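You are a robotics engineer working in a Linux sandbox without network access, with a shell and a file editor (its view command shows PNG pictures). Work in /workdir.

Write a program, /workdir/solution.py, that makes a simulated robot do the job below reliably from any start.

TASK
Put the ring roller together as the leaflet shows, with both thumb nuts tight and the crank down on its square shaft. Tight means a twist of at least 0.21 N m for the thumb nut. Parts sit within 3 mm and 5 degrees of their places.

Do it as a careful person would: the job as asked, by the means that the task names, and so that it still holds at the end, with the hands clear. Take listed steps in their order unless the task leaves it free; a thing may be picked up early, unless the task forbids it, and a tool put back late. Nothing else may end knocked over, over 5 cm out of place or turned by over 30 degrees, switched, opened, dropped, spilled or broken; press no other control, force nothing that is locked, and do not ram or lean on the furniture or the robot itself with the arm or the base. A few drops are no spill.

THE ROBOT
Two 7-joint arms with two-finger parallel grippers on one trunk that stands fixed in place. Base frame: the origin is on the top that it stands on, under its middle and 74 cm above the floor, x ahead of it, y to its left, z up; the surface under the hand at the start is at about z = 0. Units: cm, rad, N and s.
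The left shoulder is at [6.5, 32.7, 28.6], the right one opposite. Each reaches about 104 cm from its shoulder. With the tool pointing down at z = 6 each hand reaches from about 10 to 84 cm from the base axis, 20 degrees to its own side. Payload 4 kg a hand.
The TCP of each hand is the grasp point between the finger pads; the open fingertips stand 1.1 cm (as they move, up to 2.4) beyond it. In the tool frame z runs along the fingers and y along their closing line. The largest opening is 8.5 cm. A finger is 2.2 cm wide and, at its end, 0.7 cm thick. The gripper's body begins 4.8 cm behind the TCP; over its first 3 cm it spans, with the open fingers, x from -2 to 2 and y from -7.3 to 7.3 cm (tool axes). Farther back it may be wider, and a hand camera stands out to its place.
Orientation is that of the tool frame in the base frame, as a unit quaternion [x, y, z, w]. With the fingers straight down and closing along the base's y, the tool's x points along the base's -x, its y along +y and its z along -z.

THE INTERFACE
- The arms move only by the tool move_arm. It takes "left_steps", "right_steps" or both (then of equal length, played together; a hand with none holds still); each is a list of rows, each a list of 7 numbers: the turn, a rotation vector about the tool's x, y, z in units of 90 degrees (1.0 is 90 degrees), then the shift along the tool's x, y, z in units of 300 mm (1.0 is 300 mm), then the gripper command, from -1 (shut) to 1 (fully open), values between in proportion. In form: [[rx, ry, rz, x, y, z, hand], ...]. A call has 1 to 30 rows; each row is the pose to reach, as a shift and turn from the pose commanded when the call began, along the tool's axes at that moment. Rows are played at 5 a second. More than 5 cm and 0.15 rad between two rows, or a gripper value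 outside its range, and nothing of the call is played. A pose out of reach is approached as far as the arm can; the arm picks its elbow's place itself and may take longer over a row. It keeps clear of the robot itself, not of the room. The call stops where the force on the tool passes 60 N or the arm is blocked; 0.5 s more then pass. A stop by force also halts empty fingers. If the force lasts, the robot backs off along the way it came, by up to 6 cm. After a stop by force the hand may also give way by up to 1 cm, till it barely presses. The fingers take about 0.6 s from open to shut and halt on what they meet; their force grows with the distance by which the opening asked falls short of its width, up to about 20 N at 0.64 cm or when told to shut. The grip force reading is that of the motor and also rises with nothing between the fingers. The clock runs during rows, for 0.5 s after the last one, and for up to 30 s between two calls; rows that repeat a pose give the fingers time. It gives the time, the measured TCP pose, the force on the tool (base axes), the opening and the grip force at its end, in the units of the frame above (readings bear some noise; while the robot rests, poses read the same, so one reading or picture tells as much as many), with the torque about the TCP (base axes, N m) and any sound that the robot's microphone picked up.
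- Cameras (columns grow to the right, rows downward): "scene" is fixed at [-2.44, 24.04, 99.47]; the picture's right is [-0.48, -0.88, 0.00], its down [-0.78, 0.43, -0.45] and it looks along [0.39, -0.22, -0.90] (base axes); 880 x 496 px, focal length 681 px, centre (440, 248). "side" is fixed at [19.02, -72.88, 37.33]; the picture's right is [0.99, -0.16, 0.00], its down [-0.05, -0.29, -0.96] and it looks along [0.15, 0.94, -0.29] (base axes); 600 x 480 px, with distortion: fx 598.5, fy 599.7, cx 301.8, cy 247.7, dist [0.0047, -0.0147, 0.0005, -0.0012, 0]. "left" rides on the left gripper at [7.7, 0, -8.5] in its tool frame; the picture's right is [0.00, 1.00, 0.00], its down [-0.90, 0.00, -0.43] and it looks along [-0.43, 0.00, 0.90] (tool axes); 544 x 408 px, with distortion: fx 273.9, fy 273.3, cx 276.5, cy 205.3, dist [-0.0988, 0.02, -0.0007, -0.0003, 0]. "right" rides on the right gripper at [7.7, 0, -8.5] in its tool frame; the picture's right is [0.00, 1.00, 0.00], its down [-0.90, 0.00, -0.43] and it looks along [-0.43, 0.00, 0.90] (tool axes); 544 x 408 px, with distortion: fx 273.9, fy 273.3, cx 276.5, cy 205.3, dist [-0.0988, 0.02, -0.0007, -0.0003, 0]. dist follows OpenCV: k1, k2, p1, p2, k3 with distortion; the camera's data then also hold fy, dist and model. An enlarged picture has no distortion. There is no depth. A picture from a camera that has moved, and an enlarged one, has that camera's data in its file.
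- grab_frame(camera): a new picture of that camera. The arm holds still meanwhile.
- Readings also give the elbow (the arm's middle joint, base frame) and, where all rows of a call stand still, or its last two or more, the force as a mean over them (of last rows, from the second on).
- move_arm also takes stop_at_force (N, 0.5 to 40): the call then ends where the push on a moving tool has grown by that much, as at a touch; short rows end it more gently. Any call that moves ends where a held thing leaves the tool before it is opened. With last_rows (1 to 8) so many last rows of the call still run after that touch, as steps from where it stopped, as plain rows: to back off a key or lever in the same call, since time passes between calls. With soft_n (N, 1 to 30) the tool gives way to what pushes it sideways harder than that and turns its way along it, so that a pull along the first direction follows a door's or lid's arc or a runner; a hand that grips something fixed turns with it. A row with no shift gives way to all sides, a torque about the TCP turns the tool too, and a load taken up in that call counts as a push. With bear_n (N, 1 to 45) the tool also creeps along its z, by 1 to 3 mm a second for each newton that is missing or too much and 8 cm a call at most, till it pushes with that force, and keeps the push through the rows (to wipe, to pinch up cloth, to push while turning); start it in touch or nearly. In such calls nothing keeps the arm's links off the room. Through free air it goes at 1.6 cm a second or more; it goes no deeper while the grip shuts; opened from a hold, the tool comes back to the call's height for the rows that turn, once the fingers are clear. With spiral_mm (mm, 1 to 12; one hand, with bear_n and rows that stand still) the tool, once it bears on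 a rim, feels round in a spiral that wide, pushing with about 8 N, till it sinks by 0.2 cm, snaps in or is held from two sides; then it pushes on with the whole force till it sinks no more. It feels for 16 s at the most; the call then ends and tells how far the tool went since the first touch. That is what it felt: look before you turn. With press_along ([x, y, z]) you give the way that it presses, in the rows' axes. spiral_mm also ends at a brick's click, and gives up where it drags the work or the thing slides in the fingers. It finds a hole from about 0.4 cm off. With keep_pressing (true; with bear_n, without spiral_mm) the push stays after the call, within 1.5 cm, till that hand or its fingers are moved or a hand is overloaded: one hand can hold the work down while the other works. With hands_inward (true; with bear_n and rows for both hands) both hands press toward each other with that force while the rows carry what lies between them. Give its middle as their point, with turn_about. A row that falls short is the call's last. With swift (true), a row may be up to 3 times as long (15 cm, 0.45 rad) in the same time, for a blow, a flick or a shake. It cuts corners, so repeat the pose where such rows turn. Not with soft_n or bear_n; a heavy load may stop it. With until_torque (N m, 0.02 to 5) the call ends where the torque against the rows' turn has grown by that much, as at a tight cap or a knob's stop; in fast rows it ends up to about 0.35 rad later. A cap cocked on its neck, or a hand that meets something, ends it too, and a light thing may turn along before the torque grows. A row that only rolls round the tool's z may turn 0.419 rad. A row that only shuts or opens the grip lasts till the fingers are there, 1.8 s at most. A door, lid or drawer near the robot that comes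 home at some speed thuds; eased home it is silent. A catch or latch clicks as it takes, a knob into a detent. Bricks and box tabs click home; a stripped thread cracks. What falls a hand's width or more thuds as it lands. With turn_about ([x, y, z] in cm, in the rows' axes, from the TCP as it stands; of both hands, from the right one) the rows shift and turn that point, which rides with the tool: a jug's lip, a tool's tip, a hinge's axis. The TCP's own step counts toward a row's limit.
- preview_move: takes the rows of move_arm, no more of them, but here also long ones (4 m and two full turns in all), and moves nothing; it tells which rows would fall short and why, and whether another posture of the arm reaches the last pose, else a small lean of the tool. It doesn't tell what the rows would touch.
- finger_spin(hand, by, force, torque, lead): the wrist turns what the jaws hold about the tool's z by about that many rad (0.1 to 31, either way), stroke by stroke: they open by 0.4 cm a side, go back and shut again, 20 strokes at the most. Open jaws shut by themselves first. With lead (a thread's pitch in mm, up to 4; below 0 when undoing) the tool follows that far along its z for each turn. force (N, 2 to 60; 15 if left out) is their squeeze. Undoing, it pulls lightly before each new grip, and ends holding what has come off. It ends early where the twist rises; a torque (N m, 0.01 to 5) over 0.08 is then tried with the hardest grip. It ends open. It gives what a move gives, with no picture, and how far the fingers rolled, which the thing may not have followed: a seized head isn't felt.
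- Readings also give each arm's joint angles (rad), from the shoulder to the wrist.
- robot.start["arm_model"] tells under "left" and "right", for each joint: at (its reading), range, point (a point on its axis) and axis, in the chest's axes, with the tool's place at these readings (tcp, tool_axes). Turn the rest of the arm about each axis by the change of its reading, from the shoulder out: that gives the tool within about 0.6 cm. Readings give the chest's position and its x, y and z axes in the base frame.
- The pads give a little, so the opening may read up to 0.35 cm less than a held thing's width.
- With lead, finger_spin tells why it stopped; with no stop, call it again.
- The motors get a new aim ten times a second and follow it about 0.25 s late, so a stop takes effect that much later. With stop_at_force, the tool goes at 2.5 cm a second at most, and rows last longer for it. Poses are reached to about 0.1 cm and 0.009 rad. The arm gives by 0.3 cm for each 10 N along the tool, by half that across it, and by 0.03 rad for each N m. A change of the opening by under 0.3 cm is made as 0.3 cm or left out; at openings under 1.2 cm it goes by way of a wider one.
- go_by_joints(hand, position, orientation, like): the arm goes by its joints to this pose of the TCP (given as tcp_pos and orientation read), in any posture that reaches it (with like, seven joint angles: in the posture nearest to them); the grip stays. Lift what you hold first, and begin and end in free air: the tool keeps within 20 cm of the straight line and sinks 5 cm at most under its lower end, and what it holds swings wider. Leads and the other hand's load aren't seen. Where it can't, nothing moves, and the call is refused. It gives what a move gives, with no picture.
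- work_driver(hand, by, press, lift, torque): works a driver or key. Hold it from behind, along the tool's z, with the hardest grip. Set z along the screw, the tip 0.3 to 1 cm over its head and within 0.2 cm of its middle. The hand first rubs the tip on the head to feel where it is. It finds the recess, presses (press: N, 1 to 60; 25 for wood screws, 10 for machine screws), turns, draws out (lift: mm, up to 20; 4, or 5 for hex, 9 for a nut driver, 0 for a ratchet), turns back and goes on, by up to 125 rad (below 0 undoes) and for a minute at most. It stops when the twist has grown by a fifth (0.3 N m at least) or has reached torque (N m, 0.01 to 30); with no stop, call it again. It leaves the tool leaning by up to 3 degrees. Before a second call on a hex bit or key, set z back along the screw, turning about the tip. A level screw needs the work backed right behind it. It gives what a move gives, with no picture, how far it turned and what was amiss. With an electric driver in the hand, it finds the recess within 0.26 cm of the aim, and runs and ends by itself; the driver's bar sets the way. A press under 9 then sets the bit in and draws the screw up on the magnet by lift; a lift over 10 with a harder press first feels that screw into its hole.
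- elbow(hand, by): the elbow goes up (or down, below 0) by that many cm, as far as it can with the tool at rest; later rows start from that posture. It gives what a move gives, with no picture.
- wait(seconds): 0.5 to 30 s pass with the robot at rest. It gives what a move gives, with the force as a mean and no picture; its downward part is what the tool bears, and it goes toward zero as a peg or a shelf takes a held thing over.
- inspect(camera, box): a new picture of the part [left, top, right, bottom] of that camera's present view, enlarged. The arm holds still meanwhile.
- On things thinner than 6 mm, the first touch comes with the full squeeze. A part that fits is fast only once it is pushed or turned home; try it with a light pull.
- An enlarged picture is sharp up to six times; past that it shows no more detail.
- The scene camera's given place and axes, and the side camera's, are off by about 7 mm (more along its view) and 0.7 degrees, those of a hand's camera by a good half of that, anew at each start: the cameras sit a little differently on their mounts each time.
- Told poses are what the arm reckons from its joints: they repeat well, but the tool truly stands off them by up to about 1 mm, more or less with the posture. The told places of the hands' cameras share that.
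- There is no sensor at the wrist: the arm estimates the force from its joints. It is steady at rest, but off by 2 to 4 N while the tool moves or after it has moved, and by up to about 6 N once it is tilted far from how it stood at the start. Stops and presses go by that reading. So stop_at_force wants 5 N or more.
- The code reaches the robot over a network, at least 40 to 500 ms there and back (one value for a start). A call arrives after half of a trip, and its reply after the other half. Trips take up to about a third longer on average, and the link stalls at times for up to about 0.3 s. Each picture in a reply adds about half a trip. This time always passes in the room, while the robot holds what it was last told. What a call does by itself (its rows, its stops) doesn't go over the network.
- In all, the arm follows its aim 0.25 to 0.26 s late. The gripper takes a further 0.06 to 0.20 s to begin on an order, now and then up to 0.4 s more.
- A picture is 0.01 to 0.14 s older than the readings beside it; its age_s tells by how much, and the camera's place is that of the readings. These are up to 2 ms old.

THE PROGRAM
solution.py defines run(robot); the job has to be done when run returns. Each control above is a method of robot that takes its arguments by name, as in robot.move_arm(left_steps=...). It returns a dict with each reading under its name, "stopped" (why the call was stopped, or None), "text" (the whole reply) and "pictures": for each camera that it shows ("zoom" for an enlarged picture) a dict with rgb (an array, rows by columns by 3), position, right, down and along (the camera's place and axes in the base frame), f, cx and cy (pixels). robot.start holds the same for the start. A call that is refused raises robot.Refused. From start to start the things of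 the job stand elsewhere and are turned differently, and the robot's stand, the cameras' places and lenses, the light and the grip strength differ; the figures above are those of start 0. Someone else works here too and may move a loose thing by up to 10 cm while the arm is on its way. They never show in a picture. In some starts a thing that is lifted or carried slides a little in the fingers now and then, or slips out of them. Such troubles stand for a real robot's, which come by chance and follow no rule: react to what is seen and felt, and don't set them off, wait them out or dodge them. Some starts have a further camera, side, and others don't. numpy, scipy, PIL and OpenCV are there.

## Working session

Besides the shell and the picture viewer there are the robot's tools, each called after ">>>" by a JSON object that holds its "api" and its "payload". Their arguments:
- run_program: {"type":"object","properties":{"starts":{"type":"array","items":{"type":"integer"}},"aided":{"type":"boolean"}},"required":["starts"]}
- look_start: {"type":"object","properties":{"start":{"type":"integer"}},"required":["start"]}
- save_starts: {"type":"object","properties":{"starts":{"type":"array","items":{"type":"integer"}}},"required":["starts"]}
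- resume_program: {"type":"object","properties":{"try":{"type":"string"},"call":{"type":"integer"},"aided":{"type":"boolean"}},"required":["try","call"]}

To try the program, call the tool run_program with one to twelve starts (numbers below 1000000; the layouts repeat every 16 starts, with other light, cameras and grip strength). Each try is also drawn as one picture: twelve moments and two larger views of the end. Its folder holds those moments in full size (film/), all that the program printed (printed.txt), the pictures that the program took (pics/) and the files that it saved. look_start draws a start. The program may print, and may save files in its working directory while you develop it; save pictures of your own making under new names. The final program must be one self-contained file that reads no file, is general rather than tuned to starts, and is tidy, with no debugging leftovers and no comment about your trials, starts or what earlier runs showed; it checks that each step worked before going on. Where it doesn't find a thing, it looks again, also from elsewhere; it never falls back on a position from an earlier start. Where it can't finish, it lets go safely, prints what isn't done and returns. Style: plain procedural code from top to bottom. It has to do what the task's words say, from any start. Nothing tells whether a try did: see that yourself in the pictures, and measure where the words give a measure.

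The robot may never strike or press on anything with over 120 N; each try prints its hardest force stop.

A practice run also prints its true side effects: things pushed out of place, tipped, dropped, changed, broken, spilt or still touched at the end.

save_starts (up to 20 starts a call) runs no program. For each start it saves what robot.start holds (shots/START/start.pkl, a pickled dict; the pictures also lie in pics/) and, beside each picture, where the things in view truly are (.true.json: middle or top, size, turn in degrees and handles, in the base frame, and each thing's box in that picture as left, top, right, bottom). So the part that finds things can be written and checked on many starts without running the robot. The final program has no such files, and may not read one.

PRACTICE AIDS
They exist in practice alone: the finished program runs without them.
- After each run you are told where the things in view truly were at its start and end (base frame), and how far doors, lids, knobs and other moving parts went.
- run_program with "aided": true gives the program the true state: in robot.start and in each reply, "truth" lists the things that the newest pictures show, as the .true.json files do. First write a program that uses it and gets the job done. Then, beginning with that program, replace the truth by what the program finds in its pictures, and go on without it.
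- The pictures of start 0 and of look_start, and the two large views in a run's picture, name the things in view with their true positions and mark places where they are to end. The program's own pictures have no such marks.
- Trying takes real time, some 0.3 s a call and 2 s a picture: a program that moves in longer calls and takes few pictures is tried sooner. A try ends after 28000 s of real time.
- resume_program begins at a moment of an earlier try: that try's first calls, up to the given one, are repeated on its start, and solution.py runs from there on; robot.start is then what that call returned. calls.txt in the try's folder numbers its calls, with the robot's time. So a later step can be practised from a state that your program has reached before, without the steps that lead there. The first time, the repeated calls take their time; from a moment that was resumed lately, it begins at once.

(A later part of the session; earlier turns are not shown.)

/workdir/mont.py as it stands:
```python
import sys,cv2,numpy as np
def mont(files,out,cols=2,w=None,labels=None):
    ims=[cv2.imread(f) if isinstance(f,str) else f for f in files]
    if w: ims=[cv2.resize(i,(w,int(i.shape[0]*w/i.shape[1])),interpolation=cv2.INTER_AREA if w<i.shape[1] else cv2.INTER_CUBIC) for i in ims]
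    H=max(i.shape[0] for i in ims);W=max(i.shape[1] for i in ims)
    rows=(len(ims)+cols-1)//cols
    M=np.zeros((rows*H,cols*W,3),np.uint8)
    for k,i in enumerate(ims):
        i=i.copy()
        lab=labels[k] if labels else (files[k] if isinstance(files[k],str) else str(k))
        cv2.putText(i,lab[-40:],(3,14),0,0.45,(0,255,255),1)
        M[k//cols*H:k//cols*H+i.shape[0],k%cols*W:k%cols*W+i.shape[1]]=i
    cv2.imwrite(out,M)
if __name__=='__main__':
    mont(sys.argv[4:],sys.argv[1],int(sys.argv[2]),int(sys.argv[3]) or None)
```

```bash
cd /workdir && cat src/90_steps.py dev/hook.py dev/build.sh dev/cfg.json
```

```text
# ---------------------------------------------------------------- handling parts

def known(world, thing):
    return any(thing is other for other in world["things"])


def close_on(world, thing, plan):
    """Goes in on a part from where the hand hovers and grips it; False, with the hand drawn back, if it isn't there."""
    hand, tool = plan["hand"], thing["place"] @ plan["grasp"]
    set_grip(world, hand, plan["opening"])
    if move(world, hand, [tool @ HOVER, tool], stop_at_force=12):
        grip(world, hand, 0)
        if abs(opening(world, hand) - plan["width"] + 0.1) < 0.4:
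            world["things"], world["held"] = without(world["things"], thing), dict(thing, **plan)
            return True
        grip(world, hand, plan["opening"])
    else:
        world["balked"].append((hand, tool))
    move(world, hand, [tool_place(world, hand) @ HOVER], 3)
    return False


def pick(world, thing, planner):
    """Takes hold of a part as the planner says, after a close look at it."""
    plan = planner(thing)
    for _ in range(4):
        if not plan:
            return False
        hand, hover = plan["hand"], thing["place"] @ plan["grasp"] @ HOVER
        set_grip(world, hand, plan["opening"])
        if not travel(world, hand, hover):
            world["balked"].append((hand, hover @ inv(HOVER)))
            plan = planner(thing)
            continue
        notice(world, look(world, hand, middle_of(thing), thing["shape"]["radius"] + 3), thing)
        if not known(world, thing):
            notice(world, look(world, hand))
            return False
        plan = planner(thing)
        if plan and plan["hand"] == hand:
            change = untwist(inv(hover) @ thing["place"] @ plan["grasp"] @ HOVER)
            if norm(change[:3]) < 0.3 and norm(change[3:]) < 2.5:
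                return close_on(world, thing, plan)
    return False


def still_held(world):
    """Whether the fingers, given time to shut, still have the part between them."""
    held = world["held"]
    grip(world, held["hand"], 0)
    if opening(world, held["hand"]) < 0.5 * held["width"]:
        world["held"] = None
    return world["held"] is not None


def measure_held(world):
    """Measures anew how the part sits in the fingers; False if it can't be made out."""
    held = world["held"]
    hand, name, shape = held["hand"], held["kind"], held["shape"]
    tool = tool_place(world, hand)
    view = look(world, hand, carried(tool @ inv(held["grasp"]), shape["middle"]), shape["radius"] + 0.8)

    def tried(degrees, spread, stages):
        place = tool @ pose((0, 0, 1.5)) @ turn("y", degrees) @ pose((0, 0, -1.5)) @ inv(held["grasp"])
        return sighting(view, name, fit(view, shape, place, spread, stages, world["things"], tool[:3, :3]), world["things"])

    seen = tried(0, (0.01, 0.015, 0.015, 0.15, 0.08, 0.12), FINE)
    for degrees in (0, -20, 20, -45, 45):
        slid = tried(degrees, (0.02, 0.2, 0.04, 0.8, 0.1, 0.8), ROUGH)
        seen = slid if slid["quality"] > seen["quality"] + 0.04 else seen
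        if seen["quality"] > 0.68:
            break
    if seen["quality"] > FOUND:
        held["grasp"] = inv(seen["place"]) @ tool
    held["place"] = tool @ inv(held["grasp"])
    return seen["quality"] > FOUND


def carry(world, place):
    """Takes the held part over the things to a place in free air; False if it doesn't get there."""
    held = world["held"]
    if fly(world, held["hand"], place @ held["grasp"]):
        return True
    if still_held(world):
        world["balked"].append((held["hand"], place @ held["grasp"]))
    return False


def let_go(world):
    held, world["held"] = world["held"], None
    grip(world, held["hand"], opening(world, held["hand"]) + LETTING_GO + 0.1)
    move(world, held["hand"], [tool_place(world, held["hand"]) @ HOVER], 3)


def set_down(world):
    """Puts the held part on a free piece of the table."""
    for _ in range(3):
        held = world["held"]
        if not held:
            return
        held["place"] = tool_place(world, held["hand"]) @ inv(held["grasp"])
        grasp = dict(tool=held["grasp"], width=held["width"], cost=0)
        plan = best_plan(world, held, [grasp], free_goals(world, held), [held["hand"]])
        if plan and carry(world, raised(plan["goal"], 3)):
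            measure_held(world)
            move(world, held["hand"], [raised(plan["goal"], height) @ held["grasp"] for height in (2, 0)], stop_at_force=8)
            break
    if world["held"]:
        thing = dict(held, place=tool_place(world, held["hand"]) @ inv(held["grasp"]))
        let_go(world)
        world["things"].append(thing)
        notice(world, look(world, held["hand"], middle_of(thing), thing["shape"]["radius"] + 4), thing)


def set_aside(world, thing):
    """Moves a part to where it is out of the way and easy to take; False if no hand can."""
    def planner(thing):
        return best_plan(world, thing, grasps_for(thing), free_goals(world, thing))

    if not planner(thing):
        return False
    if pick(world, thing, planner):
        set_down(world)
    return True


# ---------------------------------------------------------------- putting it together

STEPS = ([("bush", pose((*at, PLATE_TOP))) for at in POSTS] + [("roller", pose((*at, 2.1))) for at in POSTS]
         + [("drive", pose((*SHAFT, 0.3))), ("bridge", pose((-3, 0, 5.3)))] + [("nut", pose((*at, 6.3))) for at in POSTS]
         + [("crank", pose((*SHAFT, 6.35)) @ turn("z", -90))])
ENTRY = dict(bush=5.45, roller=5.15, drive=1.5, bridge=3.9, nut=0.95, crank=2.9)
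SLIDES_HOME = dict(bush=4.0, roller=2.0, drive=0.7, bridge=0.5, nut=1.0, crank=1.5)
TIGHT = 0.3


def seat_goals(world, name, seat):
    """The places at which a part would be on its seat, with a cost for those that leave the crank to be turned."""
    place = world["plate"] @ seat
    if name == "bridge":
        return [(0, place)]
    if name == "crank":
        drive = next(thing for thing in world["things"] if thing["kind"] == "drive" and thing["seated"])
        square = (heading(inv(place) @ drive["place"]) + 45) % 90 - 45
        return [(3 * (yaw != 0), place @ turn("z", square + yaw)) for yaw in (0, 90, 180, 270)]
    return [(1.5 * (name == "drive" and yaw % 90 != 0), place @ turn("z", yaw)) for yaw in ALL_ROUND]


def plate_shift(world, view):
    """How far the plate seems off its place in this view, which is how far the arm is off here."""
    held = [dict(world["held"], place=tool_place(world, world["held"]["hand"]) @ inv(world["held"]["grasp"]))] if world["held"] else []
    others = [thing for thing in world["things"] if thing["kind"] != "plate"] + held
    place = fit(view, SHAPES["plate"], world["plate"], (0.003, 0.003, 0.008, 0.25, 0.25, 0.15), FINE, others)
    return place @ inv(world["plate"]) if sighting(view, "plate", place, others)["quality"] > FOUND else pose()


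def offset(goal, place):
    """How far a part is beside its goal, how far above it, and by how many degrees it leans."""
    error = inv(goal) @ place
    return norm(error[:2, 3]), error[2, 3], tilt(error)


def lower_onto_seat(world):
    """Lines the held part up over its seat and lowers it till it is down; False if it doesn't go on."""
    held = world["held"]
    hand, name = held["hand"], held["kind"]
    for _ in range(3):
        if not carry(world, raised(held["goal"], ENTRY[name] + 2)) or not measure_held(world):
            return False
        goal = plate_shift(world, look(world, hand)) @ held["goal"]
        tool = goal @ held["grasp"]
        if room_at(room_maps(world, world["things"]), raised(tool, 0.15), held["width"], LETTING_GO)[1] is None:
            return False
        move(world, hand, [raised(tool, ENTRY[name] + 1.5), raised(tool, ENTRY[name] + 0.5), raised(tool, 0.05)], stop_at_force=10)
        if not still_held(world):
            return False
        measure_held(world)
        beside, above, lean = offset(goal, held["place"])
        if beside < 0.3 and above < SLIDES_HOME[name] and lean < 5:
            return True
        move(world, hand, [raised(tool_place(world, hand), max(ENTRY[name] + 1.5 - above, 1))], 2)
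    return False


def screw_down(world, hand):
    for _ in range(3):
        world["reading"] = world["robot"].finger_spin(hand=hand, by=25, lead=1.5, torque=TIGHT)
        if offset(world["held"]["goal"], tool_place(world, hand) @ inv(world["held"]["grasp"]))[1] < 0.15:
            break


def confirm(world, part):
    """Looks whether a part that was let go sits at its goal, and notes it as seated or as loose."""
    hand, name, shape = part["hand"], part["kind"], part["shape"]
    world["things"].append(dict(part, place=part["goal"]))
    goal = plate_shift(world, look(world, hand)) @ part["goal"]
    world["things"].pop()
    view = look(world, hand, carried(goal, shape["middle"]), shape["radius"] + 1)
    seen = measure(view, name, goal, (0.02, 0.02, 0.3, 0.06, 0.06, 0.6), ROUGH, world["things"])
    beside, above, lean = offset(goal, seen["place"])
    if seen["quality"] > FOUND and beside < 0.25 and above < 0.25 and lean < 4:
        world["things"].append(dict(seen, place=part["goal"] @ turn("z", heading(inv(goal) @ seen["place"])), seated=True))
        return True
    world["things"].append(seen)
    notice(world, view, seen)
    return False


def fit_part(world, name, seat):
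    """Finds a part of this kind, frees it, and puts it on the seat; False if that can't be done."""
    def planner(thing):
        grasps = [grasp for grasp in grasps_for(thing) if name != "nut" or grasp["tool"][2, 2] < -0.999]
        return best_plan(world, thing, grasps, seat_goals(world, name, seat))

    for _ in range(8):
        survey(world, [name])
        if not loose(world, name):
            return False
        thing = max(loose(world, name), key=lambda thing: thing["quality"])
        others = sorted((other for kind in PARTS for other in without(loose(world, kind), thing)),
                        key=lambda other: norm(middle_of(other) - middle_of(thing)))
        in_the_way = [other for other in others if covers(other, thing["shape"], world["plate"] @ seat)
                      or middle_of(other)[2] > middle_of(thing)[2] and covers(other, thing["shape"], thing["place"])]
        if in_the_way or not planner(thing):
            if not any(set_aside(world, other) for other in in_the_way or [thing] + others[:2]):
                return False
        elif pick(world, thing, planner):
            part = world["held"]
            if not lower_onto_seat(world):
                set_down(world)
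                continue
            if name == "nut":
                screw_down(world, part["hand"])
            let_go(world)
            if confirm(world, part):
                return True
    return False


def run(robot):
    world = wake(robot)
    clear_view(world)
    if find_bench(world) and calibrate(world):
        survey(world, PARTS)
        for name, seat in STEPS:
            if not fit_part(world, name, seat):
                print("not done:", name)
                break
    for hand in HANDS:
        if not world["parked"][hand]:
            park(world, hand)


# ======================= DEV HOOK =======================
import pickle as _pk, time as _tm, sys as _sys, traceback as _tb
np.set_printoptions(suppress=True, linewidth=220, precision=2)
_LOG = []
_W = {}
def dlog(*a):
    line = '[%6.1f] ' % _W.get('clock', 0) + ' '.join(str(x) for x in a)
    _LOG.append(line)
    open('log.txt', 'a').write(line + '\n')
class _Rec:
    def __init__(self, robot):
        self._r = robot; self.start = robot.start; self.Refused = robot.Refused; self.n = 0
        self.f = open('rec.pkl', 'wb'); self._save('start', {}, robot.start)
    def _save(self, name, kw, r):
        r = dict(r)
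        if 'pictures' in r:
            r['pictures'] = {c: dict(p, rgb=cv2.imencode('.png', p['rgb'])[1]) for c, p in r['pictures'].items()}
        _pk.dump((name, kw, r), self.f); self.f.flush()
    def __getattr__(self, name):
        def call(**kw):
            try:
                r = getattr(self._r, name)(**kw)
            except self.Refused as e:
                dlog('REFUSED', name, e); self._save(name, kw, dict(refused=str(e))); raise
            self.n += 1
            self._save(name, kw, r)
            _W['clock'] = r.get('clock', _W.get('clock', 0)); _W['truth'] = r.get('truth') or _W.get('truth')
            extra = [l for l in r['text'].split('\n') if l.strip() and not l.startswith(('left_', 'right_', 'chest', 'clock')) and 'joints allow a turn' not in l]
            h = 'left' if 'left_steps' in kw or kw.get('hand') == 'left' else 'right'
            if name == 'inspect':
                dlog('#%d' % self.n, 'inspect', kw)
            elif h + '_tcp_pos' in r:
                dlog('#%d' % self.n, name, h, len(kw.get(h + '_steps', [])), {k: v for k, v in kw.items() if 'steps' not in k} or '', 'p', r[h + '_tcp_pos'], 'w', r[h + '_gripper_width'],
                     'F', r[h + '_force'], 'Mz', r[h + '_moment'][2], 'q', np.round(r[h + '_joint angles'], 1), r['stopped'] or '', ' | '.join(extra)[:500])
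            else:
                dlog('#%d' % self.n, name, ' | '.join(extra)[:400])
            return r
        return call
def _brief(t):
    return '%s%s t%.0f h%.0f q%.2f s%.2f' % (t['kind'], middle_of(t), tilt(t['place']), heading(t['place']), t['quality'], t.get('share', 0))
def _state(world):
    return {k: v for k, v in world.items() if k != 'robot'}
def _slim(x):
    if isinstance(x, dict): return {k: _slim(v) for k, v in x.items() if k not in ('shape', 'robot', 'pictures')}
    if isinstance(x, list): return [_slim(v) for v in x]
    return x
def _fat(x):
    if isinstance(x, dict):
        x = {k: _fat(v) for k, v in x.items()}
        if 'kind' in x: x['shape'] = SHAPES[x['kind']]
    if isinstance(x, list): return [_fat(v) for v in x]
    return x
def _trace(name, after=None):
    f = globals()[name]
    def g(*a, **k):
        t0 = _tm.process_time(); r = f(*a, **k)
        dlog('  <' + name + '>', 'cpu %.1f' % (_tm.process_time() - t0), after(r, *a, **k) if after else r)
        return r
    globals()[name] = g
_wake = wake
def wake(robot):
    _W['world'] = _wake(_Rec(robot)); return _W['world']
_trace('search', lambda r, *a: [_brief(t) for t in r])
_trace('settle', lambda r, *a, **k: _brief(r))
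_trace('find_leaflet', lambda r, *a: _brief(r))
_trace('calibrate', lambda r, w: (r, w['plate'][:3, 3], heading(w['plate']), {c: untwist(e) * (57, 57, 57, 1, 1, 1) for c, e in w['mount_error'].items()}))
_trace('survey', lambda r, w, n: [_brief(t) for t in w['things'] if t['kind'] in n])
_trace('best_plan', lambda p, w, t, *a: p and '%s %s c%.1f open%.1f w%.1f g%s tilt %.0f/%.0f goal%s t%.0f h%.0f' % (t['kind'], p['hand'], p['cost'], p['opening'] or 0, p['width'], p['grasp'][:3, 3],
       tilt(t['place'] @ p['grasp'] @ DOWN), tilt(p['goal'] @ p['grasp'] @ DOWN), p['goal'][:3, 3], tilt(p['goal']), heading(p['goal'])))
_trace('plate_shift', lambda r, w, v: untwist(inv(w['plate']) @ r @ w['plate']) * (57, 57, 57, 1, 1, 1))
_trace('offset', lambda r, g, p: (np.array(r), (inv(g) @ p)[:2, 3], 'h %.1f' % heading(inv(g) @ p)))
_trace('confirm', lambda r, w, p: (r, _brief(w['things'][-1])))
for _n in ('pick', 'close_on', 'lower_onto_seat', 'set_aside', 'set_down', 'carry'): _trace(_n)
_mh = measure_held
def measure_held(world):
    g = world['held']['grasp']; _W['sight'] = []; r = _mh(world)
    dlog('  <measure_held>', r, 'change in tool frame', untwist(inv(world['held']['grasp']) @ g) * (57, 57, 57, 1, 1, 1), np.array(_W['sight'])); return r
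_si = sighting
def sighting(*a):
    r = _si(*a); _W.setdefault('sight', []).append(r['quality']); return r
_fp = fit_part
def fit_part(world, name, seat):
    k = next(i for i, (n, s) in enumerate(STEPS) if s is seat)
    if k < _W.get('skip', 0): return True
    if k >= _W.get('until', 99): return False
    n = world['robot'].n
    _pk.dump((k, _slim(world)), open('w_%d.pkl' % n, 'wb'))
    dlog('=== STEP', k, name, 'after call', n); print('step', k, name, 'call', n, 'clock', _W.get('clock'))
    return _fp(world, name, seat)
_run = run
def run(robot):
    import json as _js, os as _os
    cfg = _js.load(open('/workdir/dev/cfg.json')) if _os.path.exists('/workdir/dev/cfg.json') else {}
    _W['until'] = cfg.get('until', 99); t0 = _tm.time()
    if robot.start.get('clock') != 0:
        k, w = _pk.load(open('/workdir/runs/' + cfg['resume'], 'rb')); w = _fat(w); w['robot'] = _Rec(robot); _W['world'] = w; _W['skip'] = k
        w['robot'].n = int(cfg['resume'].split('_')[-1][:-4])
        globals().update(wake=lambda r: w, clear_view=lambda w: 0, find_bench=lambda w: 1, calibrate=lambda w: 1)
    try:
        _run(robot)
    finally:
        _pk.dump(_slim(_W['world']), open('world.pkl', 'wb')); print('clock', _W.get('clock'), 'real %.0f' % (_tm.time() - t0))
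#!/bin/bash
# build.sh -> solution.py (final); build.sh dev [extra.py] -> with the dev hook appended
cd /workdir
cat src/*.py > dev/lib.py
if [ "$1" = dev ]; then cat dev/lib.py dev/hook.py $2 > solution.py; elif [ "$1" = final ]; then cp dev/lib.py solution.py; fi
{"until":7}
```

```bash
cd /workdir; cat dev/tools.py; ls runs runs/009_start2 dev
```

```text
import sys,pickle,json,glob,time,types
sys.path[:0]=['/workdir','/workdir/dev']
from lib import *
import lib
from mont import mont
np.set_printoptions(suppress=True,linewidth=200,precision=2)
NAME={'bridge plate':'bridge','bronze bush':'bush','crank':'crank','crank rest':'crank_rest','grooved roller':'roller','knurled drive roller':'drive','leaflet':'leaflet','roller rest':'roller_rest','thumb nut':'nut'}
def truth_of(s):
    seen={}
    for k in range(s%16,64,16):
        for f in glob.glob(f'/workdir/shots/{k}/pics/*.true.json'):
            for t in json.load(open(f))['things']:
                if t['name'] in NAME: seen[(t['name'],tuple(np.round(np.array(t['centre'])/2)))]=t
    return list(seen.values())
def compare(things,truth):
    out=[];used=set()
    for t in truth:
        k=NAME.get(t['name'])
        if not k: continue
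        c=[(norm(carried(x['place'],x['shape']['middle'])-t['centre']),i) for i,x in enumerate(things) if x['kind']==k]
        if c and min(c)[0]<4:
            d,i=min(c);used.add(i);x=things[i];tl=tilt(x['place'])
            if k=='roller': tl=min(tl,180-tl)
            out.append(f"{k}:{d:.1f}/q{x['quality']:.2f}"+(f"/TILT{tl:.0f}vs{t['tilt']}" if abs(tl-t['tilt'])>8 else ''))
        else: out.append(f"{k}:MISS")
    for i,x in enumerate(things):
        if i not in used and x['kind']!='plate': out.append(f"EXTRA {x['kind']}{x['place'][:2,3].round()}q{x['quality']:.2f}")
    return ' '.join(out)
def overlay(view,things,rgb,zoom=1,text=True):
    im=cv2.resize((255*(rgb[:,:,::-1]/255)**.8).astype(np.uint8),None,fx=zoom,fy=zoom,interpolation=cv2.INTER_CUBIC)
    im[cv2.resize(view['covered'],None,fx=zoom,fy=zoom,interpolation=cv2.INTER_NEAREST)>0,2]//=2
    for t in things:
        m=visible_marks(view,t['shape'],t['place'],[o for o in things if o is not t])
        for q in m['pixels']*zoom-.5: cv2.circle(im,(int(q[0]*8),int(q[1]*8)),5,(255,255,0),-1,cv2.LINE_AA,3)
        if text and len(m['pixels']): cv2.putText(im,f"{t['kind']} {t.get('quality',0):.2f}",tuple((m['pixels'].mean(0)*zoom).astype(int).tolist()),0,.45,(0,0,255),1)
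    return im
def bare_world(start):
    return dict(robot=types.SimpleNamespace(start=start),reading=start,shoulder=dict(left=np.array([6,33,28.57]),right=np.array([6,-33,28.57])),
       mount_error={c:np.eye(4) for c in start['pictures']},table_colour={})
def records(d):
    f=open(f'/workdir/runs/{d}/rec.pkl','rb');out=[]
    while True:
        try: n,k,r=pickle.load(f)
        except EOFError: break
        if 'refused' in r: continue
        out.append((n,k,r))
    return out
def unpack(r):
    r=dict(r)
    if 'pictures' in r: r['pictures']={c:dict(p,rgb=cv2.imdecode(p['rgb'],1)) for c,p in r['pictures'].items()}
    return r
def fat(x):
    if isinstance(x,dict):
        x={k:fat(v) for k,v in x.items()}
        if 'kind' in x: x['shape']=SHAPES[x['kind']]
    if isinstance(x,list): return [fat(v) for v in x]
    return x
def world_of(d,name='world.pkl'): return fat(pickle.load(open(f'/workdir/runs/{d}/{name}','rb')))
def view_at(w,recs,n):
    w['reading']=next(r for _,_,r in recs[n::-1] if 'left_tcp_pos' in r)
    p=unpack(recs[n][2])['pictures']['zoom']
    return make_view(w,recs[n][1]['camera'],p),p['rgb']
def brief(t): return '%s%s t%.0f h%.0f q%.2f s%.2f'%(t['kind'],middle_of(t),tilt(t['place']),heading(t['place']),t['quality'],t.get('share',0))
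dev:
__pycache__
build.sh
cfg.json
cls.py
colstat.py
dims.py
dims1.py
dims2.py
dims3.py
dims4.py
hook.py
leaf.py
leaf2.py
lib.py
m0.py
mk_worlds.py
rect.py
sub.py
t_align.py
t_dry.py
t_logic.py
t_plan.py
t_r.py
t_scene.py
t_v.py
tools.py
worlds.pkl
x_survey.py
x_zooms.py

runs:
002_start1
003_start10
005_start10
006_start0
006_start13
008_start1
008_start12
008_start14
008_start5
009_start2
009_start8

runs/009_start2:
calls.txt
film
film.png
log.txt
pics
printed.txt
rec.pkl
solution.py
w_132.pkl
w_146.pkl
w_53.pkl
world.pkl
```

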